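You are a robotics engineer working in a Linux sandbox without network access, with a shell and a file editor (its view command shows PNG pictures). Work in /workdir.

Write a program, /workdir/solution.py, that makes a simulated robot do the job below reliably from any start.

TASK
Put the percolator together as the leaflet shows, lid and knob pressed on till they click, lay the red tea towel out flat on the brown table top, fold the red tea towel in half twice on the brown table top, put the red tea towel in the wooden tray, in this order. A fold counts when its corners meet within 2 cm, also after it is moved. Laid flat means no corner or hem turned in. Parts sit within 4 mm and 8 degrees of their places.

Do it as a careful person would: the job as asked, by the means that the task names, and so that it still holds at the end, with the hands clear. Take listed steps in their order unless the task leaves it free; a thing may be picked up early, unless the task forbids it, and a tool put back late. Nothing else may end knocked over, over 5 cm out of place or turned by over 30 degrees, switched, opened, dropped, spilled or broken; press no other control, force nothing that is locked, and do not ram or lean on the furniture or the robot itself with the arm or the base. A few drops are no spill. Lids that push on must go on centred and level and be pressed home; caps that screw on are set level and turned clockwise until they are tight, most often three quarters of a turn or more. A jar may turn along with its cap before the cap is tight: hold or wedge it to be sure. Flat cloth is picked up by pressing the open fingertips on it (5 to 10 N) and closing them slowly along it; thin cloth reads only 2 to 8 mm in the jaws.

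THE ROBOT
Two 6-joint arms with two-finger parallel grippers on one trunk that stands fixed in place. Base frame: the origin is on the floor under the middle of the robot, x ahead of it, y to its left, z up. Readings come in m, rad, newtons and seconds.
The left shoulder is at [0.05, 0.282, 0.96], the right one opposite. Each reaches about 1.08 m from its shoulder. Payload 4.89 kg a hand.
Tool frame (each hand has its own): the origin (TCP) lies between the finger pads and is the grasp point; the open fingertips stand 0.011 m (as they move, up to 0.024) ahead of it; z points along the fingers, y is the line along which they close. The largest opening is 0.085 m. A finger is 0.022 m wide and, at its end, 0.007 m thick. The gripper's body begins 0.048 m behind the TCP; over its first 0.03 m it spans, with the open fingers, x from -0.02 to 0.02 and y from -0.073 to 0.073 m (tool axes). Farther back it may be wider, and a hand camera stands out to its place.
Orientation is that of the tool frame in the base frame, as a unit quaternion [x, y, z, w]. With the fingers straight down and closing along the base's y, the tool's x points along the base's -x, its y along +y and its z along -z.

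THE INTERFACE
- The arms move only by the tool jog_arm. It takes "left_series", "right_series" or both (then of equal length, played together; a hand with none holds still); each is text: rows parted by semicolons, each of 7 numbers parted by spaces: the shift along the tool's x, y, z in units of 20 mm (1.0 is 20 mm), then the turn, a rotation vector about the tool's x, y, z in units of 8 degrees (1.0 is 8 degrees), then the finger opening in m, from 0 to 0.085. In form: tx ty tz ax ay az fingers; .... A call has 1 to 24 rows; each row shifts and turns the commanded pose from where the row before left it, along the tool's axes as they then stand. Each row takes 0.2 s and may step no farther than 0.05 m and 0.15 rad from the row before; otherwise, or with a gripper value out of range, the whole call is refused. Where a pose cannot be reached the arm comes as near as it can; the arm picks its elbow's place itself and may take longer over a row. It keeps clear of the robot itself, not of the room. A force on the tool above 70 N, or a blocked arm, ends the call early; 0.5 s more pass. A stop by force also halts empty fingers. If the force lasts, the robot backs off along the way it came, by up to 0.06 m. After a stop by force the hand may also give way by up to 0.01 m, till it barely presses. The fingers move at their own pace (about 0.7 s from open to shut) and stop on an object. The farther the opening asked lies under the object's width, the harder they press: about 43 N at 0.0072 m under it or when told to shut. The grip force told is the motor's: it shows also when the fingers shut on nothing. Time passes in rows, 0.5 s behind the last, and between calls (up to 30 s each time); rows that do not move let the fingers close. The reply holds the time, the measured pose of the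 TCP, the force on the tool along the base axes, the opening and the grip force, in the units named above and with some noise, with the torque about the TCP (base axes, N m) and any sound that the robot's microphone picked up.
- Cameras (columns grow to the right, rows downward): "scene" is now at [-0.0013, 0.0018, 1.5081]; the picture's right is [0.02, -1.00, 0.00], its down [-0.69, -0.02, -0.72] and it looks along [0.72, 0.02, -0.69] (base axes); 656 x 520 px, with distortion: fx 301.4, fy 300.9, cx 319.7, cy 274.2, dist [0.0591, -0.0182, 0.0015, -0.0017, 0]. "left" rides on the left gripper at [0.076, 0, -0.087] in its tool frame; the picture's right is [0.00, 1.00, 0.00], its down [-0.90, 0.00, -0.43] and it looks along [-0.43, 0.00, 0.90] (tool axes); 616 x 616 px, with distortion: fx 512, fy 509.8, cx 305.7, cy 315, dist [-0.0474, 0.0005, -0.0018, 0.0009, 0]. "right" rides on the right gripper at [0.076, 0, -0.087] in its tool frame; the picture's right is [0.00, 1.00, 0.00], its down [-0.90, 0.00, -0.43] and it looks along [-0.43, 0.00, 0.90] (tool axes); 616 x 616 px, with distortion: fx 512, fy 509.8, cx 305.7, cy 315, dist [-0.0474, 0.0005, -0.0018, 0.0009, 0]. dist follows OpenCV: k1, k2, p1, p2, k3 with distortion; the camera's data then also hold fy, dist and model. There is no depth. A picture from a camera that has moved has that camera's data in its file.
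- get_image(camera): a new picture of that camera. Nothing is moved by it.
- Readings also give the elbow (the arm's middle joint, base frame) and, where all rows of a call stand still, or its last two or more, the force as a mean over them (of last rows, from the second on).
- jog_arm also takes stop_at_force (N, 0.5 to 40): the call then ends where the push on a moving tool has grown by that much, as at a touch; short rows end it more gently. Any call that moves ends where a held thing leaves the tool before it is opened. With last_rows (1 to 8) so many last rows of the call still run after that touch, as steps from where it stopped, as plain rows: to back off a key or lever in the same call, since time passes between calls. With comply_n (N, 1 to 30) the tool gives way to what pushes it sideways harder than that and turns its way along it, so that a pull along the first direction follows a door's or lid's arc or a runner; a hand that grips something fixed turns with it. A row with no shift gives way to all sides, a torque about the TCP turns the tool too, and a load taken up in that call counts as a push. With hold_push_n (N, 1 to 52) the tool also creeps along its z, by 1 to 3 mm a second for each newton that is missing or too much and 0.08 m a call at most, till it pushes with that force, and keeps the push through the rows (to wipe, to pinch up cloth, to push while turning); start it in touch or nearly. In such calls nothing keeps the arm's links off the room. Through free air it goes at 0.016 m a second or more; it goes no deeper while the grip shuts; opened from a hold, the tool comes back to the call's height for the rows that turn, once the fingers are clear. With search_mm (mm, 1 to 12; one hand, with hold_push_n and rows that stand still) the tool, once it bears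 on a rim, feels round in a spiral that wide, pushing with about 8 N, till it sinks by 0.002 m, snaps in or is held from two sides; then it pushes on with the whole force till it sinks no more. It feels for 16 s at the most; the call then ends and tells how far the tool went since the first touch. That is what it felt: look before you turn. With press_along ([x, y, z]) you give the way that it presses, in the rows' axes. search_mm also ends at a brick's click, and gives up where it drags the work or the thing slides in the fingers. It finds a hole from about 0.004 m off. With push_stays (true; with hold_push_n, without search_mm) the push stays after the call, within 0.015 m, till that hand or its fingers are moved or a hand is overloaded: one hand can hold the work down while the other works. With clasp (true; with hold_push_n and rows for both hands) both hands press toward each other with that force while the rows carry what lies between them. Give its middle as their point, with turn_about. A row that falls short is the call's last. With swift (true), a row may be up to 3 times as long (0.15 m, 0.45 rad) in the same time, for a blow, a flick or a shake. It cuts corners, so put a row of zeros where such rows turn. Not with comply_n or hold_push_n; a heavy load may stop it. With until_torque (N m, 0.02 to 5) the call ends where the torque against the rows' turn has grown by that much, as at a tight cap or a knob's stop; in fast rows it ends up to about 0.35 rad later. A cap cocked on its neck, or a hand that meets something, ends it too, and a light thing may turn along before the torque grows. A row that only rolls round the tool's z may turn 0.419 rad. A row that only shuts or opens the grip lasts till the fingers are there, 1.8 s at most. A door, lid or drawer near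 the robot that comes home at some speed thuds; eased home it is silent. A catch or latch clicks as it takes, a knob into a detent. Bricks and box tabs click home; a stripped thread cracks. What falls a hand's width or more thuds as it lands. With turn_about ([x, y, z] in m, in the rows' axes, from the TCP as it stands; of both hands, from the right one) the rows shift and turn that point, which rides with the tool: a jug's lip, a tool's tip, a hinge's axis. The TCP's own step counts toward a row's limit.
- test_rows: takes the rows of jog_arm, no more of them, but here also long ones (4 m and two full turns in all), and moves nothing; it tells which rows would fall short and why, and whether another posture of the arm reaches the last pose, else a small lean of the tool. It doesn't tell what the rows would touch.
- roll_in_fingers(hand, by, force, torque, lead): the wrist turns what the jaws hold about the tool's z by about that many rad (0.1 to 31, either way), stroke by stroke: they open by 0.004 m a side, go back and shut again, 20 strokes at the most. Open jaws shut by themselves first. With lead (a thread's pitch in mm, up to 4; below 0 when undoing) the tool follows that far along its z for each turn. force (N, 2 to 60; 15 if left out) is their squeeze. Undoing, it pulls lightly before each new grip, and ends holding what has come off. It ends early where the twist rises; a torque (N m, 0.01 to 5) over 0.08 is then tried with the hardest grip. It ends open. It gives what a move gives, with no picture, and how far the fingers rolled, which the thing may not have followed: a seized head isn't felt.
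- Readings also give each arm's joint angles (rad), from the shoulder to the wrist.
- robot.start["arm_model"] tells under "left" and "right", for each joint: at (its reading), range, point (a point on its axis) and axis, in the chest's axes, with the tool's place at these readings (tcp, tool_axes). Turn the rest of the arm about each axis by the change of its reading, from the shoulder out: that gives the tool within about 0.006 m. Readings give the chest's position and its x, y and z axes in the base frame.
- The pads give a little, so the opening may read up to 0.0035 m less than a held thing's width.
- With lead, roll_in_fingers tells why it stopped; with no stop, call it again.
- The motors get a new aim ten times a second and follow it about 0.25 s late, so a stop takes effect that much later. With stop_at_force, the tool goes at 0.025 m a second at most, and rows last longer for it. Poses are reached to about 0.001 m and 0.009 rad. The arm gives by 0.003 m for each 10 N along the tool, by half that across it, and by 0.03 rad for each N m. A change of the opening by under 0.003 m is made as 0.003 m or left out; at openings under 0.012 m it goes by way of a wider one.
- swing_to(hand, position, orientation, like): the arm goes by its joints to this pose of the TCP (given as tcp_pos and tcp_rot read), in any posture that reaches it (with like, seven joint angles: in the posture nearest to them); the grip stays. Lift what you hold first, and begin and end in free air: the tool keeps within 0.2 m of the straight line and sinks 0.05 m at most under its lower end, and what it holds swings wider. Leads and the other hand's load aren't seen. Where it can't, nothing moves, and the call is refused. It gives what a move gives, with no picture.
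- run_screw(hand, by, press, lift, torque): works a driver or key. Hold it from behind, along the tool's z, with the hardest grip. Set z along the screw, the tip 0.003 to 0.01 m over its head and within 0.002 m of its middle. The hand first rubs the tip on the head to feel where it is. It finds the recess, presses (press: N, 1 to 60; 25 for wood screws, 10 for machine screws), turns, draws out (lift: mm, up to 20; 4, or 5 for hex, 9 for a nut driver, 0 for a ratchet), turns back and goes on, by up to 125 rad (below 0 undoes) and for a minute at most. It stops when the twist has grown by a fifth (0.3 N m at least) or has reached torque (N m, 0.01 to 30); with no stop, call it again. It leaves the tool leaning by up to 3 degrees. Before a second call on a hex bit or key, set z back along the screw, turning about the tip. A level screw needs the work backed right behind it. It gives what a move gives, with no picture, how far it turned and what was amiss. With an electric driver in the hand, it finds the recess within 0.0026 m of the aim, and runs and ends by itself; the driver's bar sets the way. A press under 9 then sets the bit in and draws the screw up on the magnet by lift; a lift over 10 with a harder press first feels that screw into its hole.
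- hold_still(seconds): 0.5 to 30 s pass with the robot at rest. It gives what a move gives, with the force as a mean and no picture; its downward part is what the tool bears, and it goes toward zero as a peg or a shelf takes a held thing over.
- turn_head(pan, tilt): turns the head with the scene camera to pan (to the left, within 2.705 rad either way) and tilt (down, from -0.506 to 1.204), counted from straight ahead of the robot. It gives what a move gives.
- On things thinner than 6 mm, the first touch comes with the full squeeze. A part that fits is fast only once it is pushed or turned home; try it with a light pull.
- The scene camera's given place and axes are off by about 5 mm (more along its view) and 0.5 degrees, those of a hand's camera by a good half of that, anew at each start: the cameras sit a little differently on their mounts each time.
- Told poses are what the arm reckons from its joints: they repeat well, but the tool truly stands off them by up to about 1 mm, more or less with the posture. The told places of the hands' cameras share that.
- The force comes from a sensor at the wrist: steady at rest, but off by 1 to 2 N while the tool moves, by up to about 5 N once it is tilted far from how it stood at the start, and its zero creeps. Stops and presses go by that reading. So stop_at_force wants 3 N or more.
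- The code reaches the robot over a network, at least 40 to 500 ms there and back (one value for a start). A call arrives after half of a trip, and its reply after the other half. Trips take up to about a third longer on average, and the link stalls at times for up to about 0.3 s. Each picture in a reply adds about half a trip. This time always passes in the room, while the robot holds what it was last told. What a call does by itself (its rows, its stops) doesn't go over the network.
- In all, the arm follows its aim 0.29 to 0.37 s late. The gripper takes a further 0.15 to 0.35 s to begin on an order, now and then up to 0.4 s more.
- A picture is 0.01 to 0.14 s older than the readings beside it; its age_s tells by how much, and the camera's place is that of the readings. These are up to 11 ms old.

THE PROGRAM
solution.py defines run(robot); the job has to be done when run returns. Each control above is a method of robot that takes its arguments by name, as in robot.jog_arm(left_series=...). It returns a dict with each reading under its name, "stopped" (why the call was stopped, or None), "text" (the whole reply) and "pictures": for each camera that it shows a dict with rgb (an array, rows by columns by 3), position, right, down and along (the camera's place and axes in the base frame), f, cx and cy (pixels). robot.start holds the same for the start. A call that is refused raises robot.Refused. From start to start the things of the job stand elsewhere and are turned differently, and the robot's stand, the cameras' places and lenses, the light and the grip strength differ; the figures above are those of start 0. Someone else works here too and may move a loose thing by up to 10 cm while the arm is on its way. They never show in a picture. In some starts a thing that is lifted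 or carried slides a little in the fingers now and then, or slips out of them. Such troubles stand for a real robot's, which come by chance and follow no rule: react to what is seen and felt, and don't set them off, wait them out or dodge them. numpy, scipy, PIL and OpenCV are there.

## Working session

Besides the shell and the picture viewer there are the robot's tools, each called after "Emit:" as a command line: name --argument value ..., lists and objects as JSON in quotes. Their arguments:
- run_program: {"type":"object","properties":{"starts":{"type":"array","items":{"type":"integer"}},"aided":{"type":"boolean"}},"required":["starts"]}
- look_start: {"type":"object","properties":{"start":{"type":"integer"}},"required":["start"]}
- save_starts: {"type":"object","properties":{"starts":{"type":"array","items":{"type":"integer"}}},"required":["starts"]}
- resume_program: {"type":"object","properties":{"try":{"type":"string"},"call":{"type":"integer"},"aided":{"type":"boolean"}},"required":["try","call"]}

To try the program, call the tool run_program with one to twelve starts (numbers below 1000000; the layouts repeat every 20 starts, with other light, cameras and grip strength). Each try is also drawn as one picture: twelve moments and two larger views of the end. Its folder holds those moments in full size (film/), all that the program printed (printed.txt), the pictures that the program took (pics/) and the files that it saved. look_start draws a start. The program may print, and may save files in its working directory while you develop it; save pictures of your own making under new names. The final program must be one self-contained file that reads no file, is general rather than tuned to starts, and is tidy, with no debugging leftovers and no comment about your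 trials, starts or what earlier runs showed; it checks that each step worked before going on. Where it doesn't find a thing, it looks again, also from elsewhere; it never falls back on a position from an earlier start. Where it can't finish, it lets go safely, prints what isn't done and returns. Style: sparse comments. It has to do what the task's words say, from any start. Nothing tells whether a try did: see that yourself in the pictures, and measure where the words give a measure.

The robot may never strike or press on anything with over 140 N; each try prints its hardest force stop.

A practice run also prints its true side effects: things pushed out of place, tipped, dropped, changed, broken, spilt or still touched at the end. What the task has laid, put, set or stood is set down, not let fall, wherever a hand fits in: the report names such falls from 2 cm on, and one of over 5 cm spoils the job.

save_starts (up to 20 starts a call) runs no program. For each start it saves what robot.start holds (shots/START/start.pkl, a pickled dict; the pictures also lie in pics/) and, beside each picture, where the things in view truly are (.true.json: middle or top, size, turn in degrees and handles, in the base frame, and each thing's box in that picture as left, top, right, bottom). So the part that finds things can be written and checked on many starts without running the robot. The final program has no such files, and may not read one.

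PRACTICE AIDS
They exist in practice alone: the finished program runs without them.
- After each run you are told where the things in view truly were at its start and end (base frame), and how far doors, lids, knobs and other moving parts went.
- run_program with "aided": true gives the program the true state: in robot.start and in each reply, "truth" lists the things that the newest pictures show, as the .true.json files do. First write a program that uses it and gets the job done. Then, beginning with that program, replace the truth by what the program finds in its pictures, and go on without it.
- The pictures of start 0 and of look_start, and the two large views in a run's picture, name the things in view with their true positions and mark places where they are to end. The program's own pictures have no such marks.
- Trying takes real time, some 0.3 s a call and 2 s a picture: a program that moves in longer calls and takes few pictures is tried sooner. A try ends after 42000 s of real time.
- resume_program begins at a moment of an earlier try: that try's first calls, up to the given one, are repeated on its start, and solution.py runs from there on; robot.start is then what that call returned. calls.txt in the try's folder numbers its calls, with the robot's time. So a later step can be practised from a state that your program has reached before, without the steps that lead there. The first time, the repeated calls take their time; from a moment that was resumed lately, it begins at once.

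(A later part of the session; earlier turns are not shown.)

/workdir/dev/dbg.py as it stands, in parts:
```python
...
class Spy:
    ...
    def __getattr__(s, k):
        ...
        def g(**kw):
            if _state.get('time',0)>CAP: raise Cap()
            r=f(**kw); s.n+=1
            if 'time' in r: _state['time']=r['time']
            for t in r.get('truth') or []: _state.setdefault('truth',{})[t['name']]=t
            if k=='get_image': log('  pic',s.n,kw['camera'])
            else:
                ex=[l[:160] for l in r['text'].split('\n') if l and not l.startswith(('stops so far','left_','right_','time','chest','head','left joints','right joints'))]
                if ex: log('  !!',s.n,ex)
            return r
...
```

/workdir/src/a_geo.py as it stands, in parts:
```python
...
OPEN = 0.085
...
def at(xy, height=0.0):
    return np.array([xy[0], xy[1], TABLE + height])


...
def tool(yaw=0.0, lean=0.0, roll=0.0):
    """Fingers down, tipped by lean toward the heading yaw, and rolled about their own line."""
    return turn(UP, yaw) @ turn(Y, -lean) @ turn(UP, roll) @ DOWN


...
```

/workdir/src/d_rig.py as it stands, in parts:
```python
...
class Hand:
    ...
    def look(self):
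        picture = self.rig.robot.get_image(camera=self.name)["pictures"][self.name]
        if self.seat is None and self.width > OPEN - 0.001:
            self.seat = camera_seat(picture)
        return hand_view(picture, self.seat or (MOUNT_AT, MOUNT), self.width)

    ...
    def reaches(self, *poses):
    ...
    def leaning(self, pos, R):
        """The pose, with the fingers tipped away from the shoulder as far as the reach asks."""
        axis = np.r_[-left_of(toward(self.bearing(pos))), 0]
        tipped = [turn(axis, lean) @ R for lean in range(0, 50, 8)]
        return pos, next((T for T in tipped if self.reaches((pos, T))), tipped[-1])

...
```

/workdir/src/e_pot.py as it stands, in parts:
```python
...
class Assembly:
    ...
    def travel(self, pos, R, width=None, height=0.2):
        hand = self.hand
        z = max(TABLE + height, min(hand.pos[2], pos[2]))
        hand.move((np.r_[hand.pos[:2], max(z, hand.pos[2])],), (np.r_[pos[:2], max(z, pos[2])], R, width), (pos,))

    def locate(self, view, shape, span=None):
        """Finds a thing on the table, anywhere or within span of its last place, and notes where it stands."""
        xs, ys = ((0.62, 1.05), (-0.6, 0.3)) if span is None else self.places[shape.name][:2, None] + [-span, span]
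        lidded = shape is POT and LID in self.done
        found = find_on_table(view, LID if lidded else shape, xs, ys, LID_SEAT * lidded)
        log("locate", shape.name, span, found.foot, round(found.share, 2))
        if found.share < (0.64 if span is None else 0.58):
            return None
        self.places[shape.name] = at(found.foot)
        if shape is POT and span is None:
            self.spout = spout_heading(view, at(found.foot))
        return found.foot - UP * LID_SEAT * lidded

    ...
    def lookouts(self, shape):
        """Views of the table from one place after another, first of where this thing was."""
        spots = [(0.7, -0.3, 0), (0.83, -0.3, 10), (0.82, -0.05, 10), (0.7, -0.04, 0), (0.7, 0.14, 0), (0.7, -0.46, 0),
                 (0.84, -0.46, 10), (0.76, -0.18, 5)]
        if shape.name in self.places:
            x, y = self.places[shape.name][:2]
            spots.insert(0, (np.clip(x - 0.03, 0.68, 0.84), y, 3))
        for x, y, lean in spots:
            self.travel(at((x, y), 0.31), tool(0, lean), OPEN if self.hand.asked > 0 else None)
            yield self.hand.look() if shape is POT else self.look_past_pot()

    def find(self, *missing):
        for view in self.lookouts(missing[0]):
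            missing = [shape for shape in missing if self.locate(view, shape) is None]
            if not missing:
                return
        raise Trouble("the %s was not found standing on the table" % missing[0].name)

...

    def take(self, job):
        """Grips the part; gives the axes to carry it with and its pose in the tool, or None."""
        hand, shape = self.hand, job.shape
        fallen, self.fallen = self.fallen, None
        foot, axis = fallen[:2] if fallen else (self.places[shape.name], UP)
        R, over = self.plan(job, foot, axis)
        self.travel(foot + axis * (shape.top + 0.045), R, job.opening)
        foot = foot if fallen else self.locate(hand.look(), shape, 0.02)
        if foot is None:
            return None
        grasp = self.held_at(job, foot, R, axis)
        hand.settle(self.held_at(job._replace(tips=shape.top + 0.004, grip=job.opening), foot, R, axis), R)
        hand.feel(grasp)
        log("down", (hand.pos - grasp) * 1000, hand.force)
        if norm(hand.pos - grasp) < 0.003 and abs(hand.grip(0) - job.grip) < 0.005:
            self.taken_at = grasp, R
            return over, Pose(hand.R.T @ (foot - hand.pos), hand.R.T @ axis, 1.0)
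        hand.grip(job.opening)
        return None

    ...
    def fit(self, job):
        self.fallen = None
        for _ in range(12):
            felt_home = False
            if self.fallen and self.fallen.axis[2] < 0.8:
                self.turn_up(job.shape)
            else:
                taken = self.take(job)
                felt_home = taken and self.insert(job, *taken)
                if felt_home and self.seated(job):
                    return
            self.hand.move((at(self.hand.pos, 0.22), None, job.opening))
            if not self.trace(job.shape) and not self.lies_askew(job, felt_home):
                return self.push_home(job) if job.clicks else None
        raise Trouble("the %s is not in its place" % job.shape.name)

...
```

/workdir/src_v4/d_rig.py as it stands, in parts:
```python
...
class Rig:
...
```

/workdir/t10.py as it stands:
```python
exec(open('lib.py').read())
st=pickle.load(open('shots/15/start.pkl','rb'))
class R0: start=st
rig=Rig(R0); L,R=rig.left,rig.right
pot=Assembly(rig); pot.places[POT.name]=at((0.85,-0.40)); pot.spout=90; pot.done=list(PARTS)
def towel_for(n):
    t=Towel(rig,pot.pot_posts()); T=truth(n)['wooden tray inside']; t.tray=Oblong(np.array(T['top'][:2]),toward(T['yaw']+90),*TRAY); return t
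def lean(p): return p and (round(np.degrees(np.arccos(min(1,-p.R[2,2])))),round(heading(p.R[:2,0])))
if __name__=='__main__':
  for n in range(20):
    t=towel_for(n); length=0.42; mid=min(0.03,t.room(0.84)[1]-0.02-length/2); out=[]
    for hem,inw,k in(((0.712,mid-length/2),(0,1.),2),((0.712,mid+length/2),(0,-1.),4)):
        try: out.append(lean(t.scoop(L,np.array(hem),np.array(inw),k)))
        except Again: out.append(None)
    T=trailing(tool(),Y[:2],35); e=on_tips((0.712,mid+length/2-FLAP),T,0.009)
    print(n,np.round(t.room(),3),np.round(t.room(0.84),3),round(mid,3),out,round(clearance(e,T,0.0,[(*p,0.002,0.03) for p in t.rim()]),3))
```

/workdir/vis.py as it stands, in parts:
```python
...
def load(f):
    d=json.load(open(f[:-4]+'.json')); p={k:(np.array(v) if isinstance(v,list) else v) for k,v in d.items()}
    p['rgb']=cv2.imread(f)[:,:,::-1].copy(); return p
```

```bash
cd /workdir; python3 - <<'E'
e=open('src/e_pot.py').read()
def rep(a,b):
    global e
    assert e.count(a)==1,a
    e=e.replace(a,b)
rep('''    def locate(self, view, shape, span=None):''','''    def locate(self, view, shape, span=None, least=0.58):''')
rep('''        if found.share < (0.64 if span is None else 0.58):''','''        if found.share < least:''')
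rep('''if self.locate(view, shape) is None]''','''if self.locate(view, shape, least=0.64) is None]''')
rep('''    def take(self, job):
        """Grips the part; gives the axes to carry it with and its pose in the tool, or None."""''','''    def take(self, job, examined):
        """Grips the part; gives the axes to carry it with and its pose in the tool, or None."""''')
rep('''self.locate(hand.look(), shape, 0.02)
        if foot is None:''','''self.locate(hand.look(), shape, 0.02, 0.35 if examined else 0.58)
        if foot is None:''')
rep('''        for _ in range(12):
            felt_home = False''','''        for attempt in range(12):
            felt_home = False''')
rep('''self.take(job)''','''self.take(job, examined=attempt > 0)''')
open('src/e_pot.py','w').write(e)
E
grep -n "locate(" src/*.py dev/inv4.py; cat > t76.py <<'E'
exec(open('lib.py').read())
for n in (0,3,7,11,15):
    st=pickle.load(open('shots/%d/start.pkl'%n,'rb'))
    class RB: start=st
    h=Rig(RB()).right
    print([h.reaches((at((x,y),0.31),tool(0,l))) for x,y,l in [(0.7, -0.3, 0), (0.83, -0.3, 10), (0.82, -0.05, 10), (0.7, -0.04, 0), (0.7, 0.14, 0), (0.7, -0.46, 0),(0.84, -0.46, 10), (0.76, -0.18, 5),(0.84,-0.2,3),(0.84,0.03,3)]])
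E
python3 t76.py; cat t41.py
```

```text
src/e_pot.py:71:    def locate(self, view, shape, span=None, least=0.58):
src/e_pot.py:100:            missing = [shape for shape in missing if self.locate(view, shape, least=0.64) is None]
src/e_pot.py:181:        foot = foot if fallen else self.locate(hand.look(), shape, 0.02, 0.35 if examined else 0.58)
src/e_pot.py:313:                pot = self.locate(view, POT, 0.012)
src/e_pot.py:411:            pot = self.locate(hand.look(), POT, 0.02)
src/e_pot.py:432:            elif self.locate(hand.look(), POT, 0.01) is not None and self.seated(job) and norm(self.places[POT.name] - at(goal)) < 0.015:
[True, True, True, True, False, True, True, True, True, False]
[True, True, True, True, False, True, True, True, True, False]
[True, True, True, True, False, True, True, True, True, False]
[True, True, True, True, False, True, True, True, True, False]
[True, True, True, True, False, True, True, True, True, False]
# kinematic check of righting over places and headings: t41.py PART TILT N...
exec(open('fake.py').read().split("if __name__=='__main__':\n  for n")[0])
import json
names={'percolator pot':'pot','pump stem':'pump stem','grounds basket':'basket','spreader disc':'spreader disc','percolator lid':'lid','lid knob':'knob'}
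ok=bad=0; rng=np.random.default_rng(1); its=[]; FAILS=[]; H=[]; XS=[]; LE=[]
job={'stem':JOBS[0],'basket':JOBS[1],'knob':JOBS[4],'disc':JOBS[2],'lid':JOBS[3]}[sys.argv[1]]; shape=job.shape; tilt=np.radians(float(sys.argv[2]))
for n in map(int,sys.argv[3:]):
    d=json.load(open('shots/%d/pics/000_scene.true.json'%n)); d=d if isinstance(d,list) else d['things']
    for k in range(3):
        f=Fake(); f.taut=1; rig.robot=f; rig.reply=f.r; L.asked=R.asked=OPEN
        A=Assembly(rig); A.done=PARTS[:PARTS.index(shape)]
        for t in d:
            if t['name'] in names: A.places[names[t['name']]]=at(t['centre'])
            if t['name']=='percolator pot': A.spout=t['yaw']
        f.posts=A.posts(shape)+[(FRONT+50,0,50,0)]
        while 1:
            h=rng.uniform(0,360); axis=np.r_[toward(h)*np.sin(tilt),np.cos(tilt)]; u=rng.uniform()
            foot=at(u*A.places[shape.name][:2]+(1-u)*A.places['pot'][:2]+rng.normal(size=2)*0.04,shape.radius*np.sin(tilt) if tilt<2.5 else -shape.top*np.cos(tilt)+0.009*np.sin(tilt))
            pts=((0,0.02),(0.06,0.01),(0.116,0.004)) if shape is STEM else ((shape.top/2,shape.radius),)
            if all(norm((foot+s*axis)[:2]-p[:2])>p[2]+r for p in A.posts(shape) for s,r in pts) and 0.62<(foot+shape.top*axis)[0]<0.98 and 0.62<foot[0]<0.98: break
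        A.fallen=Pose(foot,axis,1); t0=time.time(); got=[]
        globals()['log']=lambda *a: got.append(a)
        g0=R.grip
        try:
            for it in range(4):
                w=A.plan_righting(shape,A.fallen)[0]
                type(R).width=property(lambda s:w)
                A.turn_up(shape); g=[g for g in got if g[0]=='right'][-1]
                A.fallen=Pose(g[5],g[6],1); R.move((at(R.pos,0.22),)); A.travel(at(g[5],0.31),tool(0,3))
                if g[6][2]>(0.5 if shape in (LID,DISC) else 0.9): LE.append((int(norm(g[2][:3])),int(g[2][3]),int(norm(g[4][:3])),int(g[4][3]))); break
            ok+=it<3; its.append(it); H+=[round(g[1],3) for g in got if g[0]=='height']; XS.append(round(g[5][0],2))
            if it>1 or f.bad: print(n,foot[:2].round(2),round(h),it,[(g[2].round(),g[3].round(2),g[4].round()) for g in got if g[0]=='right'][:1],f.low[0],len(f.bad),f.bad[:1],'%.1fs'%(time.time()-t0))
        except Trouble as e: bad+=1; FAILS.append((dict(A.places),A.spout,list(A.done),Pose(foot,axis,1))); print(n,foot[:2].round(2),round(h),'FAIL',it,'pot',norm(foot[:2]-A.places['pot'][:2]).round(3),'%.1fs'%(time.time()-t0))
print(sys.argv[1:3],ok,bad,np.bincount(its))
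print('H',np.array(H));print('X',np.array(XS));print('lean',LE)

im=np.full((420*((len(FAILS)+3)//4),420*4,3),255,np.uint8)
for i,(pl,sp,done,fa) in enumerate(FAILS):
    A.places,A.spout,A.done=pl,sp,done; c=fa.foot+fa.axis*shape.top/2; sub=np.full((420,420,3),255,np.uint8)
    px=lambda p:(int(210-(p[1]-c[1])*1000),int(210-(p[0]-c[0])*1000))
    for p in A.posts(shape): cv2.circle(sub,px(p),int(p[2]*1000),(200,100,0) if p[3]>0.1 else (150,150,150),-1)
    cv2.line(sub,px(fa.foot),px(fa.foot+fa.axis*shape.top),(0,0,255),6); n=np.cross(fa.axis,UP)*shape.radius; cv2.line(sub,px(fa.foot-n),px(fa.foot+n),(0,0,255),4)
    cv2.line(sub,px((FRONT,1)),px((FRONT,-1)),(0,0,0),1); cv2.rectangle(sub,(0,0),(419,419),(0,0,0),1); cv2.putText(sub,str(c[:2].round(2)),(5,20),0,0.6,(0,0,0),1)
    im[i//4*420:i//4*420+420,i%4*420:i%4*420+420]=sub
if FAILS: cv2.imwrite('v/a.png',im)
```

```bash
cd /workdir; python3 - <<'E'
e=open('src/e_pot.py').read()
a='''            self.travel(at((x, y), 0.31), tool(0, lean), OPEN if self.hand.asked > 0 else None)'''
assert a in e
e=e.replace(a,'''            self.travel(*self.hand.leaning(at((x, y), 0.31), tool(0, lean)), OPEN if self.hand.asked > 0 else None)''')
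open('src/e_pot.py','w').write(e)
E
nproc
for a in "lid 180" "disc 180" "stem 100" "basket 90" "basket 180" "knob 90" "knob 180"; do (OMP_NUM_THREADS=1 timeout 550 python3 t41.py $a 0 1 2 3 4 5 6 7 8 9 > "/tmp/t41_${a// /_}.txt" 2>&1 &) ; done; sleep 200; tail -n 30 /tmp/t41_*.txt | cut -c1-260
```

```text
2
==> /tmp/t41_basket_180.txt <==
1 [ 0.74 -0.12] 69 1 [(array([-45., -23.,   0., 117.]), array([ 0.66, -0.38,  0.78]), array([ 28.,  28.,   0., 135.]))] -0.001 4 [('right', [0.699, -0.117, 0.998], 40)] 1.3s
2 [ 0.74 -0.33] 38 1 [(array([-47., -17.,   0., 110.]), array([ 0.66, -0.34,  0.78]), array([ -28.,   28.,    0., -135.]))] -0.001 8 [('right', [0.725, -0.326, 0.98], 47)] 1.8s
2 [ 0.74 -0.3 ] 93 1 [(array([-48., -13.,   0., 105.]), array([ 0.66, -0.34,  0.78]), array([ -28.,   28.,    0., -135.]))] -0.001 11 [('right', [0.713, -0.262, 0.994], 43)] 1.9s
4 [ 0.68 -0.18] 106 1 [(array([-44., -24.,   0., 118.]), array([ 0.66, -0.25,  0.78]), array([ -28.,   28.,    0., -135.]))] -0.001 10 [('right', [0.676, -0.172, 0.98], 48)] 2.0s
6 [ 0.89 -0.4 ] 75 1 [(array([-35., -36.,   0., 135.]), array([ 0.67, -0.13,  0.78]), array([-40.,  -0.,   0., -90.]))] -0.0 5 [('right', [0.815, -0.308, 0.98], 44)] 0.7s
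9 [ 0.84 -0.33] 33 1 [(array([-39., -32.,   0., 129.]), array([ 0.66, -0.16,  0.78]), array([ -28.,   28.,    0., -135.]))] -0.001 2 [('right', [0.788, -0.286, 0.98], 40)] 0.4s
9 [ 0.74 -0.15] 30 1 [(array([-41., -29.,   0., 126.]), array([ 0.66, -0.16,  0.78]), array([ -28.,   28.,    0., -135.]))] -0.001 8 [('right', [0.725, -0.144, 0.98], 46)] 0.4s
['basket', '180'] 30 0 [ 0 30]
H [0.097 0.06  0.072 0.06  0.097 0.06  0.097 0.06  0.147 0.06  0.097 0.06  0.24  0.06  0.24  0.06  0.072 0.06  0.097 0.06  0.072 0.06  0.172 0.06  0.072 0.06  0.072 0.06
 0.24  0.06  0.072 0.06  0.072 0.06  0.172 0.06  0.197 0.085 0.24  0.085 0.222 0.085 0.097 0.06  0.197 0.06  0.097 0.06  0.172 0.06  0.197 0.06  0.097 0.06  0.097 0.085
 0.24  0.085 0.24  0.085]
X [0.7  0.7  0.7  0.7  0.7  0.7  0.67 0.67 0.67 0.7  0.7  0.7  0.7  0.7  0.7  0.67 0.67 0.67 0.67 0.67 0.67 0.67 0.67 0.67 0.67 0.67 0.67 0.7  0.7  0.7 ]
lean [(24, -134, 65, 0), (23, -134, 65, 0), (24, -134, 65, 0), (24, 134, 65, 0), (24, 134, 65, 0), (24, 134, 65, 0), (23, -134, 65, 0), (24, -134, 65, 0), (23, -134, 65, 0), (24, -134, 65, 0), (24, -134, 65, 0), (23, -134, 65, 0), (24, -134, 65, 0), (24, -134,

==> /tmp/t41_basket_90.txt <==
['basket', '90'] 30 0 [20 10]
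H [0.085 0.099 0.06  0.124 0.06  0.11  0.178 0.06  0.085 0.085 0.185 0.085 0.085 0.06  0.178 0.06  0.06  0.06  0.178 0.06  0.06  0.06  0.085 0.21  0.21  0.21  0.199 0.06
 0.11  0.199 0.06  0.124 0.06  0.185 0.185 0.174 0.085 0.074 0.085 0.085]
X [0.7  0.7  0.7  0.7  0.7  0.7  0.67 0.67 0.67 0.7  0.7  0.7  0.7  0.7  0.7  0.67 0.67 0.67 0.67 0.67 0.67 0.67 0.67 0.67 0.67 0.67 0.67 0.7  0.7  0.67]
lean [(23, -175, 65, 0), (23, -134, 65, 0), (23, -134, 65, 0), (23, -129, 65, 0), (23, 0, 65, -150), (33, -46, 65, 0), (23, -70, 65, 0), (23, -122, 65, 0), (23, 38, 65, 0), (23, -148, 65, 0), (23, 161, 65, 0), (23, 0, 65, -150), (23, -145, 65, 0), (23, 2, 65, 

==> /tmp/t41_disc_180.txt <==
0 [ 0.69 -0.08] 184 0 [(array([  4., -50.,   0., 184.]), array([ 0.66, -0.21,  0.76]), array([  0., -80.,   0.,   0.]))] -0.0 1 [('right', [0.613, -0.21, 0.763], 80)] 1.0s
0 [ 0.79 -0.1 ] 112 0 [(array([-41., -28.,   0., 124.]), array([ 0.66, -0.21,  0.76]), array([ -0., -80.,   0.,   0.]))] -0.0 2 [('right', [0.735, -0.136, 0.98], 54)] 1.3s
0 [ 0.69 -0.03] 119 0 [(array([-38., -33.,   0., 131.]), array([ 0.66, -0.21,  0.76]), array([  0., -80.,   0.,   0.]))] -0.0 8 [('right', [0.681, -0.07, 0.98], 53)] 1.4s
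3 [ 0.73 -0.13] 308 0 [(array([ 39.,  31.,   0., -52.]), array([ 0.66, -0.21,  0.76]), array([ -0., -80.,   0.,   0.]))] -0.0 1 [('right', [0.613, -0.21, 0.763], 80)] 1.1s
3 [ 0.72 -0.02] 290 0 [(array([ 47.,  17.,   0., -70.]), array([ 0.66, -0.21,  0.76]), array([ -0., -80.,   0.,   0.]))] -0.0 1 [('right', [0.613, -0.21, 0.763], 80)] 1.1s
3 [ 0.86 -0.12] 322 FAIL 0 pot 0.093 1.1s
4 [ 0.73 -0.09] 242 0 [(array([ 49.,   7.,   0., -82.]), array([ 0.66, -0.28,  0.76]), array([ 40., -69.,   0.,  30.]))] -0.0 1 [('right', [0.62, -0.299, 0.763], 80)] 1.0s
4 [ 0.85 -0.1 ] 93 0 [(array([-45., -23.,   0., 117.]), array([ 0.66, -0.28,  0.76]), array([ 40., -69.,   0.,  30.]))] -0.0 1 [('right', [0.62, -0.299, 0.763], 80)] 1.1s
4 [ 0.74 -0.19] 211 0 [(array([  26.,  -43.,    0., -149.]), array([ 0.66, -0.28,  0.76]), array([ 40., -69.,   0.,  30.]))] -0.0 1 [('right', [0.62, -0.299, 0.763], 80)] 1.0s
7 [ 0.96 -0.22] 285 FAIL 0 pot 0.085 0.4s
8 [ 0.75 -0.08] 27 0 [(array([-42., -27.,   0., 123.]), array([ 0.66, -0.28,  0.76]), array([ 40., -69.,   0.,  30.]))] -0.0 1 [('right', [0.62, -0.299, 0.763], 80)] 1.3s
8 [ 0.81 -0.15] 191 0 [(array([-12., -49.,   0., 167.]), array([ 0.66, -0.28,  0.76]), array([ 40., -69.,   0.,  30.]))] -0.0 1 [('right', [0.62, -0.299, 0.763], 80)] 1.1s
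8 [ 0.81 -0.15] 243 0 [(array([ -8., -49.,   0., 171.]), array([ 0.66, -0.28,  0.76]), array([ 40., -69.,   0.,  30.]))] -0.0 1 [('right', [0.62, -0.299, 0.763], 80)] 1.2s
9 [ 0.79 -0.18] 56 0 [(array([-32., -38.,   0., 140.]), array([ 0.66, -0.28,  0.76]), array([ 40., -69.,   0.,  30.]))] -0.0 1 [('right', [0.62, -0.299, 0.763], 80)] 1.2s
9 [ 0.75 -0.24] 69 0 [(array([-45., -23.,   0., 117.]), array([ 0.66, -0.28,  0.76]), array([ 40., -69.,   0.,  30.]))] -0.0 1 [('right', [0.62, -0.299, 0.763], 80)] 0.7s
9 [ 0.74 -0.33] 343 0 [(array([ 40.,  30.,   0., -53.]), array([ 0.66, -0.28,  0.76]), array([ 40., -69.,   0.,  30.]))] -0.0 1 [('right', [0.62, -0.299, 0.763], 80)] 0.8s
['disc', '180'] 28 2 [28]
H [0.082 0.24  0.24  0.182 0.132 0.082 0.082 0.082 0.082 0.082 0.082 0.082 0.082 0.082 0.182 0.082 0.082 0.082 0.082 0.082 0.082 0.082 0.082 0.082 0.082 0.157 0.082 0.082]
X [0.67 0.67 0.67 0.67 0.67 0.67 0.67 0.67 0.67 0.67 0.67 0.67 0.67 0.67 0.67 0.67 0.67 0.67 0.67 0.67 0.67 0.67 0.67 0.67 0.67 0.67 0.67 0.67]
lean [(49, 184, 79, 0), (49, 124, 79, 0), (49, 130, 79, 0), (50, 120, 79, 29), (50, -133, 79, 29), (50, 129, 79, 29), (50, 122, 79, 29), (49, -129, 79, 29), (50, 128, 79, 29), (49, -52, 79, 0), (49, -70, 79, 0), (49, -81, 79, 29), (49, 116, 79, 29), (49, -148,

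==> /tmp/t41_knob_180.txt <==
1 [ 0.68 -0.17] 58 1 [(array([-44., -23.,   0., 118.]), array([ 0.67, -0.27,  0.77]), array([ 28.,  28.,   0., 135.]))] -0.005 1 [('right', [0.653, -0.148, 0.993], 43)] 1.9s
['knob', '180'] 30 0 [ 0 30]
H [0.061 0.056 0.186 0.056 0.186 0.056 0.061 0.056 0.061 0.056 0.186 0.056 0.061 0.056 0.061 0.056 0.111 0.056 0.186 0.056 0.061 0.056 0.061 0.056 0.161 0.056 0.061 0.056
 0.061 0.056 0.061 0.056 0.061 0.056 0.061 0.056 0.186 0.056 0.161 0.056 0.186 0.056 0.136 0.056 0.061 0.056 0.061 0.056 0.186 0.056 0.161 0.056 0.111 0.056 0.186 0.056
 0.061 0.056 0.061 0.056]
X [0.67 0.67 0.67 0.67 0.67 0.67 0.67 0.67 0.67 0.67 0.67 0.67 0.67 0.67 0.67 0.67 0.67 0.67 0.67 0.67 0.67 0.67 0.67 0.67 0.67 0.67 0.67 0.67 0.67 0.67]
lean [(24, 134, 65, 0), (23, 134, 65, 0), (23, 134, 65, 0), (24, 134, 65, 0), (23, 134, 65, 0), (24, 134, 65, 0), (23, 134, 65, 0), (24, 134, 65, 0), (23, 134, 65, 0), (23, 134, 65, 0), (24, 134, 65, 0), (24, 134, 65, 0), (23, 134, 65, 0), (24, 134, 65, 0), (2

==> /tmp/t41_knob_90.txt <==
0 [ 0.86 -0.26] 14 FAIL 0 pot 0.085 0.3s
4 [ 0.85 -0.14] 235 FAIL 0 pot 0.085 0.4s
8 [ 0.91 -0.3 ] 10 FAIL 0 pot 0.072 0.5s
9 [ 0.81 -0.12] 217 FAIL 0 pot 0.067 0.3s
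['knob', '90'] 26 4 [22  4]
H [0.056 0.068 0.056 0.056 0.156 0.078 0.106 0.056 0.056 0.056 0.184 0.193 0.056 0.056 0.056 0.131 0.056 0.056 0.181 0.056 0.156 0.056 0.056 0.106 0.206 0.189 0.056 0.193
 0.056 0.078]
X [0.67 0.67 0.67 0.67 0.67 0.67 0.67 0.67 0.67 0.67 0.67 0.67 0.67 0.67 0.67 0.67 0.67 0.67 0.67 0.67 0.67 0.67 0.67 0.67 0.67 0.67]
lean [(26, -173, 65, 0), (23, 134, 65, 0), (23, -129, 65, 0), (26, -55, 65, 0), (26, 50, 77, 29), (23, 68, 65, 0), (23, -52, 65, 0), (23, -70, 65, 0), (23, -117, 65, 0), (41, -114, 54, 0), (23, 134, 65, 0), (23, 92, 65, 0), (23, -148, 65, 0), (23, 161, 65, 0),

==> /tmp/t41_lid_180.txt <==
5 [ 0.75 -0.29] 93 0 [(array([-48., -13.,   0., 105.]), array([ 0.66, -0.28,  0.77]), array([ 40., -69.,   0.,  30.]))] 0.005 2 [('right', [0.715, -0.258, 0.994], 43)] 1.0s
['lid', '180'] 30 0 [30]
H [0.091 0.091 0.091 0.091 0.091 0.091 0.091 0.091 0.091 0.091 0.216 0.091 0.091 0.216 0.091 0.216 0.191 0.091 0.091 0.091 0.091 0.091 0.091 0.091 0.091 0.091 0.091 0.091
 0.091 0.091]
X [0.67 0.67 0.67 0.67 0.67 0.67 0.67 0.67 0.67 0.67 0.67 0.67 0.67 0.67 0.67 0.67 0.67 0.67 0.67 0.67 0.67 0.67 0.67 0.67 0.67 0.67 0.67 0.67 0.67 0.67]
lean [(49, -175, 79, 29), (49, 118, 79, 29), (50, 156, 79, 29), (50, -85, 79, 29), (50, -86, 79, 29), (50, -69, 79, 29), (49, -129, 79, 29), (50, 149, 79, 29), (50, 128, 79, 29), (49, -52, 79, 29), (49, -95, 79, 29), (49, -70, 79, 29), (49, -117, 79, 29), (49,

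==> /tmp/t41_stem_100.txt <==
2 [ 0.73 -0.31] 242 FAIL 0 pot 0.191 0.5s
8 [ 0.79 -0.19] 64 0 [(array([-30., -12.,   0.,  64.]), array([ 0.65, -0.27,  0.83]), array([ -0., -78.,   0.,   0.]))] -0.0 1 [('right', [0.605, -0.272, 0.827], 78)] 1.4s
['stem', '100'] 29 1 [24  5]
H [0.148 0.123 0.119 0.123 0.123 0.086 0.123 0.123 0.173 0.148 0.123 0.123 0.123 0.173 0.173 0.123 0.123 0.169 0.123 0.24  0.213 0.173 0.211 0.173 0.148 0.123 0.186 0.123
 0.12  0.12  0.169 0.123 0.123 0.123]
X [0.73 0.73 0.73 0.76 0.76 0.76 0.76 0.76 0.76 0.76 0.76 0.76 0.76 0.76 0.79 0.79 0.79 0.76 0.76 0.76 0.76 0.76 0.76 0.67 0.67 0.67 0.73 0.73 0.73]
lean [(33, 4, 65, -150), (33, 118, 65, 0), (32, -13, 77, 0), (33, -135, 65, 0), (35, -56, 65, 0), (33, -134, 65, 0), (35, -50, 65, 0), (33, -70, 65, 0), (41, -90, 65, -150), (33, -148, 65, 0), (33, 161, 65, 0), (33, -145, 65, 0), (41, 0, 65, -150), (33, 9, 65,
```

```bash
cd /workdir; sed -n 1,45p fake.py | cut -c1-220; sed -e 's/^ok=bad=0;/GAPS=[]\n_ir=is_roomy\ndef is_roomy(pos,R,elbow,*wrist):\n    import inspect\n    if any(fr.function=="jog_arm" for fr in inspect.stack(0)[:6]):\n        b=hand_balls(OPEN); GAPS.append(((norm((pos+b[:,:3]@R.T)[:,None]-np.linspace(elbow,wrist[0],20))-b[:,3:]).min(), norm(np.maximum([(FRONT - x, z - TABLE) for x, _, z in wrist], 0)).min()))\n    return _ir(pos,R,elbow,*wrist)\nok=bad=0;/' t41.py > t77.py; echo 'G=np.array(GAPS); print("MIN",len(G),np.sort(G[:,0])[:12].round(3),np.sort(G[:,1])[:6].round(3))' >> t77.py; for a in "disc 180" "basket 180"; do OMP_NUM_THREADS=1 timeout 500 python3 t77.py $a 0 1 2 3 4 6 8 9 | grep MIN & done; wait
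```

```text
# kinematic stand-in for the robot: catches code errors, over-long rows and poses out of reach
exec(open('t10.py').read().split("if __name__")[0])
def arm_balls(h,r):
    p,M,pts,ax=h.chain.forward(np.array(r[h.name+'_joint angles'])[h.chain.used])
    p=np.array(r[h.name+'_tcp_pos']); b=hand_balls(min(OPEN,float(r[h.name+'_width']))); b[:,:3]=p+b[:,:3]@M.T
    k=np.vstack([np.linspace(pts[i],pts[i+1],8) for i in (2,3,4)]+[np.linspace(pts[5],p-0.16*M[:,2],4)])
    return np.vstack([b,np.c_[k,np.full(len(k),0.05)]])
def arm_gap(r):
    a,b=arm_balls(L,r),arm_balls(R,r); d=norm(a[:,None,:3]-b[:,:3])-a[:,None,3]-b[:,3]; i,j=np.unravel_index(d.argmin(),d.shape)
    return round(float(d.min()),3),int(i),int(j)
class Fake:
    class Refused(Exception): pass
    def __init__(s): s.start=dict(st); s.r=dict(st); s.t=0; s.bad=[]; s.grab=0.007; s.low=(9,); s.gap=(9,)
    def jog_arm(s,**kw):
        text=''
        for h in(L,R):
            if h.name+'_series' not in kw: continue
            rows=kw[h.name+'_series']
            if not rows: continue
            p=np.array(s.r[h.name+'_tcp_pos'],float); M=Rot.from_quat(s.r[h.name+'_tcp_rot']).as_matrix(); q=np.array(s.r[h.name+'_joint angles'],float)
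            rows=[np.array(r.split(),float) for r in rows.split(';')]; assert len(rows)<=24
            for r in rows:
                assert norm(r[:3])*0.02<=0.05 and np.radians(norm(r[3:6])*8)<=0.15 and 0<=r[6]<=0.085,r
                p=p+M@r[:3]*0.02; M=M@Rot.from_rotvec(r[3:6]*8,degrees=True).as_matrix()
                k=h.chain.solve(p,M,q[h.chain.used])
                if k is None: s.bad.append((h.name,p.round(3).tolist(),round(np.degrees(np.arccos(min(1,-M[2,2]))))))
                else: q[h.chain.used]=k
                s.low=min(s.low,(round(float(clearance(p,M,r[6],s.posts)),3),h.name,p.round(3).tolist(),round(heading(M[:2,0]))))
            s.r.update({h.name+'_tcp_pos':p,h.name+'_tcp_rot':Rot.from_matrix(M).as_quat(),h.name+'_joint angles':q,h.name+'_width':r[6] or s.grab})
        s.t+=0.2*len(rows)+0.5
        s.gap=min(s.gap,arm_gap(s.r)+(round(s.t),))
        if kw.get('stop_at_force')==4 and 'left_series' in kw and 'right_series' in kw and norm(s.r['left_tcp_pos']-s.r['right_tcp_pos'])>s.taut: return dict(s.r,text='',stopped='force')
        return dict(s.r,text=text,stopped=None)
    def hold_still(s,seconds): return dict(s.r,text='',stopped=None)
    def get_image(s,camera): return {'pictures':st['pictures']}
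def SHOT(*a): pass
SCENE=SHOT
def TRUTH(*a): pass
MEET=SPANS=TRUTH
corner_near=lambda v,g,*a:g
lift_of=lambda *a:0
has_moved=lambda *a:False
see_tray=lambda *a:None
see_tail=lambda *a:(np.array([0.73,0.1]),toward(88))
def rect(c,l,w,yaw=90):
MIN 2994 [0.065 0.065 0.066 0.067 0.067 0.069 0.069 0.069 0.07  0.07  0.07  0.07 ] [0.11  0.11  0.114 0.117 0.117 0.118]
MIN 6103 [0.051 0.053 0.053 0.053 0.055 0.055 0.056 0.057 0.057 0.058 0.058 0.058] [0.105 0.105 0.105 0.105 0.105 0.105]
```

```bash
cd /workdir; grep -q "STOPPED" dev/dbg.py || sed -i "s/^            if 'time' in r: _state\['time'\]=r\['time'\]/&\n            if r.get('stopped'): log('  STOPPED',repr(r['stopped']))/" dev/dbg.py; cat src/[a-y]_*.py dev/dbg.py dev/inv4.py > solution.py; echo CAP=700 >> solution.py; python3 -c "import ast;ast.parse(open('solution.py').read())"
```

```text
(no output)
```

Emit:
run_program --starts '[300,303,305,308,309,310,311,312]' --aided true

```text
start 300: the program ran to its end; ended at 596 s after 316 calls; force stops 0; side effects: none; picture: runs/069_start300/film.png
truly, at the start (base frame, m): percolator pot middle [0.918, -0.2, 0.802], turned 0.0 degrees; pump stem middle [0.712, -0.254, 0.798], turned -54.0 degrees; grounds basket middle [0.946, -0.402, 0.759], turned -149.0 degrees; spreader disc middle [0.659, -0.014, 0.747], turned -9.0 degrees; percolator lid middle [0.713, -0.374, 0.754], turned 22.0 degrees; lid knob middle [0.924, -0.32, 0.753], turned 26.0 degrees; red tea towel middle [0.885, 0.067, 0.759], its own corners [[0.805, 0.096, 0.741], [0.902, 0.114, 0.743], [1.059, 0.069, 0.741], [0.885, -0.024, 0.741]], 28% lying open; brown table top top [0.91, 0.1, 0.74], turned -90.0 degrees; wooden tray inside top [0.839, 0.455, 0.744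], turned -89.0 degrees; wooden tray middle [0.839, 0.455, 0.755], turned -89.0 degrees
truly, at the end (base frame, m): percolator pot middle [0.918, -0.2, 0.802], turned 0.0 degrees; spreader disc middle [0.916, -0.199, 0.85], turned -22.0 degrees; percolator lid middle [0.675, -0.269, 0.754], turned 3.0 degrees; lid knob middle [0.924, -0.32, 0.753], turned 26.0 degrees; red tea towel middle [0.885, 0.067, 0.759], its own corners [[0.805, 0.096, 0.741], [0.902, 0.114, 0.743], [1.059, 0.069, 0.741], [0.885, -0.024, 0.741]], 28% lying open; brown table top top [0.91, 0.1, 0.74], turned -90.0 degrees; wooden tray inside top [0.839, 0.455, 0.744], turned -89.0 degrees
Stopped lid Trouble('the lid is not in its place') [0, 151]

start 303: the program ran to its end; ended at 400 s after 202 calls; force stops 0; side effects: none; picture: runs/069_start303/film.png
truly, at the start (base frame, m): percolator pot middle [0.928, -0.189, 0.802], turned -78.0 degrees; pump stem middle [0.8, -0.069, 0.798], turned -72.0 degrees; grounds basket middle [0.894, -0.329, 0.759], turned -173.0 degrees; spreader disc middle [0.698, -0.061, 0.747], turned -41.0 degrees; percolator lid middle [0.686, -0.38, 0.754], turned -41.0 degrees; lid knob middle [0.809, -0.163, 0.753], turned -136.0 degrees; red tea towel middle [0.848, 0.129, 0.758], its own corners [[0.765, 0.14, 0.741], [0.853, 0.179, 0.741], [0.994, 0.188, 0.741], [0.893, 0.044, 0.741]], 29% lying open; wooden tray inside top [0.886, 0.357, 0.744], turned -92.0 degrees
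truly, at the end (base frame, m): percolator pot middle [0.929, -0.189, 0.802], turned -77.0 degrees; pump stem middle [0.929, -0.185, 0.802], turned -82.0 degrees; spreader disc middle [0.929, -0.186, 0.85], turned -20.0 degrees; percolator lid middle [0.928, -0.186, 0.873], turned -122.0 degrees; lid knob middle [0.809, -0.163, 0.753], turned -136.0 degrees; red tea towel middle [0.848, 0.129, 0.758], its own corners [[0.765, 0.14, 0.741], [0.853, 0.179, 0.741], [0.994, 0.188, 0.741], [0.893, 0.044, 0.741]], 29% lying open; wooden tray inside top [0.886, 0.357, 0.744], turned -92.0 degrees; leaflet middle [1.115, -0.338, 0.873], turned -88.0 degrees
Done. [180, 151]

start 305: the program ran to its end; ended at 460 s after 268 calls; force stops 0; side effects: none; picture: runs/069_start305/film.png
truly, at the start (base frame, m): percolator pot middle [0.889, -0.167, 0.802], turned 92.0 degrees; pump stem middle [0.784, -0.289, 0.798], turned 32.0 degrees; grounds basket middle [0.84, -0.382, 0.759], turned 159.0 degrees; spreader disc middle [0.778, -0.124, 0.747], turned -76.0 degrees; percolator lid middle [0.657, -0.331, 0.754], turned -34.0 degrees; lid knob middle [0.963, -0.406, 0.753], turned -41.0 degrees; red tea towel middle [0.813, 0.149, 0.758], its own corners [[0.742, 0.189, 0.741], [0.839, 0.172, 0.741], [0.982, 0.119, 0.741], [0.779, 0.081, 0.741]], 25% lying open; wooden tray inside top [0.859, 0.425, 0.744], turned -59.0 degrees
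truly, at the end (base frame, m): percolator pot middle [0.889, -0.167, 0.802], turned 93.0 degrees; spreader disc middle [0.679, -0.151, 0.747], turned 163.0 degrees; percolator lid middle [0.889, -0.169, 0.873], turned 176.0 degrees; lid knob middle [0.963, -0.406, 0.753], turned -41.0 degrees; red tea towel middle [0.813, 0.149, 0.758], its own corners [[0.742, 0.189, 0.741], [0.839, 0.172, 0.741], [0.982, 0.119, 0.741], [0.779, 0.081, 0.741]], 25% lying open; wooden tray inside top [0.859, 0.425, 0.744], turned -59.0 degrees; leaflet middle [1.114, -0.34, 0.873], turned -90.0 degrees
Done. [180, 151]

start 308: the program ran to its end; ended at 294 s after 141 calls; force stops 0; side effects: none; picture: runs/069_start308/film.png
truly, at the start (base frame, m): percolator pot middle [0.866, -0.246, 0.802], turned -1.0 degrees; pump stem middle [0.714, -0.256, 0.798], turned -77.0 degrees; grounds basket middle [0.877, -0.37, 0.759], turned -123.0 degrees; spreader disc middle [0.79, -0.059, 0.747], turned 1.0 degrees; percolator lid middle [0.699, -0.406, 0.754], turned 78.0 degrees; lid knob middle [0.887, -0.125, 0.753], turned -153.0 degrees; red tea towel middle [0.833, 0.127, 0.758], its own corners [[0.733, 0.104, 0.741], [0.827, 0.166, 0.742], [0.99, 0.211, 0.741], [0.86, 0.016, 0.741]], 31% lying open
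truly, at the end (base frame, m): percolator pot middle [0.866, -0.245, 0.802], turned -1.0 degrees; spreader disc middle [0.863, -0.244, 0.85], turned -146.0 degrees; percolator lid middle [0.863, -0.245, 0.873], turned 94.0 degrees; lid knob middle [0.887, -0.125, 0.753], turned -153.0 degrees; red tea towel middle [0.833, 0.127, 0.758], its own corners [[0.733, 0.104, 0.741], [0.827, 0.166, 0.742], [0.99, 0.211, 0.741], [0.86, 0.016, 0.741]], 31% lying open; wooden tray inside top [0.937, 0.469, 0.744], turned -72.0 degrees; leaflet middle [1.096, -0.299, 0.873], turned -83.0 degrees
Done. [180, 0]

start 309: the program ran to its end; ended at 250 s after 143 calls; force stops 0; side effects: none; picture: runs/069_start309/film.png
truly, at the start (base frame, m): percolator pot middle [0.875, -0.143, 0.802], turned 93.0 degrees; pump stem middle [0.672, -0.382, 0.798], turned 155.0 degrees; grounds basket middle [0.832, -0.284, 0.759], turned -178.0 degrees; spreader disc middle [0.722, -0.273, 0.747], turned -79.0 degrees; percolator lid middle [0.872, -0.426, 0.754], turned -130.0 degrees; lid knob middle [0.746, -0.072, 0.753], turned 176.0 degrees; red tea towel middle [0.894, 0.124, 0.76], its own corners [[0.819, 0.128, 0.741], [0.908, 0.166, 0.742], [1.039, 0.19, 0.741], [0.897, 0.03, 0.741]], 25% lying open; brown table top top [0.91, 0.1, 0.74], turned -90.0 degrees; wooden tray inside top [0.867, 0.333, 0.744], turned -89.0 degrees; wooden tray middle [0.867, 0.333, 0.755], turned -89.0 degrees
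truly, at the end (base frame, m): percolator pot middle [0.875, -0.143, 0.802], turned 93.0 degrees; pump stem middle [0.875, -0.147, 0.802], turned 172.0 degrees; grounds basket middle [0.875, -0.147, 0.824], turned 85.0 degrees; lid knob middle [0.746, -0.072, 0.753], turned 176.0 degrees; red tea towel middle [0.894, 0.124, 0.76], its own corners [[0.819, 0.128, 0.741], [0.908, 0.166, 0.742], [1.039, 0.19, 0.741], [0.897, 0.03, 0.741]], 25% lying open; brown table top top [0.91, 0.1, 0.74], turned -90.0 degrees; wooden tray inside top [0.867, 0.333, 0.744], turned -89.0 degrees; leaflet middle [1.119, -0.299, 0.873], turned -88.0 degrees
Stopped spreader disc Trouble('the spreader disc was not found') [180]

start 310: the program ran to its end; ended at 163 s after 94 calls; force stops 0; side effects: none; picture: runs/069_start310/film.png
truly, at the start (base frame, m): percolator pot middle [0.887, -0.207, 0.802], turned -3.0 degrees; pump stem middle [0.816, -0.076, 0.798], turned 41.0 degrees; grounds basket middle [0.921, -0.438, 0.759], turned 163.0 degrees; spreader disc middle [0.681, -0.078, 0.747], turned -161.0 degrees; percolator lid middle [0.679, -0.288, 0.754], turned -84.0 degrees; lid knob middle [0.66, -0.195, 0.753], turned -176.0 degrees; red tea towel middle [0.923, 0.129, 0.759], its own corners [[0.844, 0.139, 0.741], [0.94, 0.171, 0.741], [1.074, 0.174, 0.741], [0.934, -0.001, 0.741]], 27% lying open; brown table top top [0.91, 0.1, 0.74], turned -90.0 degrees; wooden tray inside top [0.936, 0.412, 0.744], turned -119.0 degrees
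truly, at the end (base frame, m): percolator pot middle [0.887, -0.207, 0.802], turned -3.0 degrees; pump stem middle [0.884, -0.207, 0.802], turned 30.0 degrees; grounds basket middle [0.884, -0.208, 0.824], turned 172.0 degrees; spreader disc middle [0.679, -0.121, 0.747], turned -89.0 degrees; percolator lid middle [0.679, -0.288, 0.754], turned -84.0 degrees; lid knob middle [0.66, -0.195, 0.753], turned -176.0 degrees; red tea towel middle [0.923, 0.129, 0.759], its own corners [[0.844, 0.139, 0.741], [0.94, 0.171, 0.741], [1.074, 0.174, 0.741], [0.934, -0.001, 0.741]], 27% lying open; brown table top top [0.91, 0.1, 0.74], turned -90.0 degrees; wooden tray inside top [0.936, 0.412, 0.744], turned -119.0 degrees; leaflet middle [1.109, -0.309, 0.873], turned -90.0 degrees
Stopped spreader disc Trouble('the spreader disc was not found') [180]

start 311: the program ran to its end; ended at 325 s after 185 calls; force stops 0; side effects: none; picture: runs/069_start311/film.png
truly, at the start (base frame, m): percolator pot middle [0.921, -0.179, 0.802], turned -97.0 degrees; pump stem middle [0.909, -0.452, 0.798], turned 116.0 degrees; grounds basket middle [0.693, -0.081, 0.759], turned 110.0 degrees; spreader disc middle [0.773, -0.213, 0.747], turned 10.0 degrees; percolator lid middle [0.697, -0.339, 0.754], turned 51.0 degrees; lid knob middle [0.869, -0.349, 0.753], turned -65.0 degrees; red tea towel middle [0.848, 0.126, 0.759], its own corners [[0.757, 0.124, 0.742], [0.832, 0.183, 0.741], [0.994, 0.192, 0.741], [0.831, 0.051, 0.742]], 27% lying open; wooden tray inside top [0.825, 0.487, 0.744], turned -70.0 degrees
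truly, at the end (base frame, m): percolator pot middle [0.921, -0.179, 0.802], turned -98.0 degrees; grounds basket middle [0.922, -0.176, 0.824], turned 97.0 degrees; percolator lid middle [0.921, -0.177, 0.873], turned -116.0 degrees; lid knob middle [0.869, -0.349, 0.753], turned -65.0 degrees; red tea towel middle [0.848, 0.126, 0.759], its own corners [[0.757, 0.124, 0.742], [0.832, 0.183, 0.741], [0.994, 0.192, 0.741], [0.831, 0.051, 0.742]], 27% lying open; wooden tray inside top [0.825, 0.487, 0.744], turned -70.0 degrees; leaflet middle [1.112, -0.335, 0.873], turned -88.0 degrees
Done. [180, 151]

start 312: the program ran to its end; ended at 442 s after 225 calls; force stops 0; side effects: none; picture: runs/069_start312/film.png
truly, at the start (base frame, m): percolator pot middle [0.906, -0.162, 0.802], turned -8.0 degrees; pump stem middle [0.942, -0.294, 0.798], turned 150.0 degrees; grounds basket middle [0.794, -0.286, 0.759], turned 161.0 degrees; spreader disc middle [0.751, -0.18, 0.747], turned -73.0 degrees; percolator lid middle [0.683, -0.287, 0.754], turned -166.0 degrees; lid knob middle [0.848, -0.389, 0.753], turned 48.0 degrees; red tea towel middle [0.842, 0.127, 0.758], its own corners [[0.746, 0.125, 0.744], [0.837, 0.179, 0.747], [0.995, 0.202, 0.741], [0.849, 0.03, 0.742]], 30% lying open; brown table top top [0.91, 0.1, 0.74], turned -90.0 degrees; wooden tray inside top [0.938, 0.429, 0.744], turned -63.0 degrees
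truly, at the end (base frame, m): percolator pot middle [0.906, -0.162, 0.802], turned -8.0 degrees; percolator lid middle [0.903, -0.161, 0.873], turned 34.0 degrees; red tea towel middle [0.842, 0.127, 0.758], its own corners [[0.746, 0.125, 0.744], [0.837, 0.179, 0.747], [0.995, 0.202, 0.741], [0.849, 0.03, 0.742]], 30% lying open; brown table top top [0.91, 0.1, 0.74], turned -90.0 degrees; wooden tray inside top [0.938, 0.429, 0.744], turned -63.0 degrees; leaflet middle [1.111, -0.32, 0.873], turned -89.0 degrees
Done. [180, 151]
```

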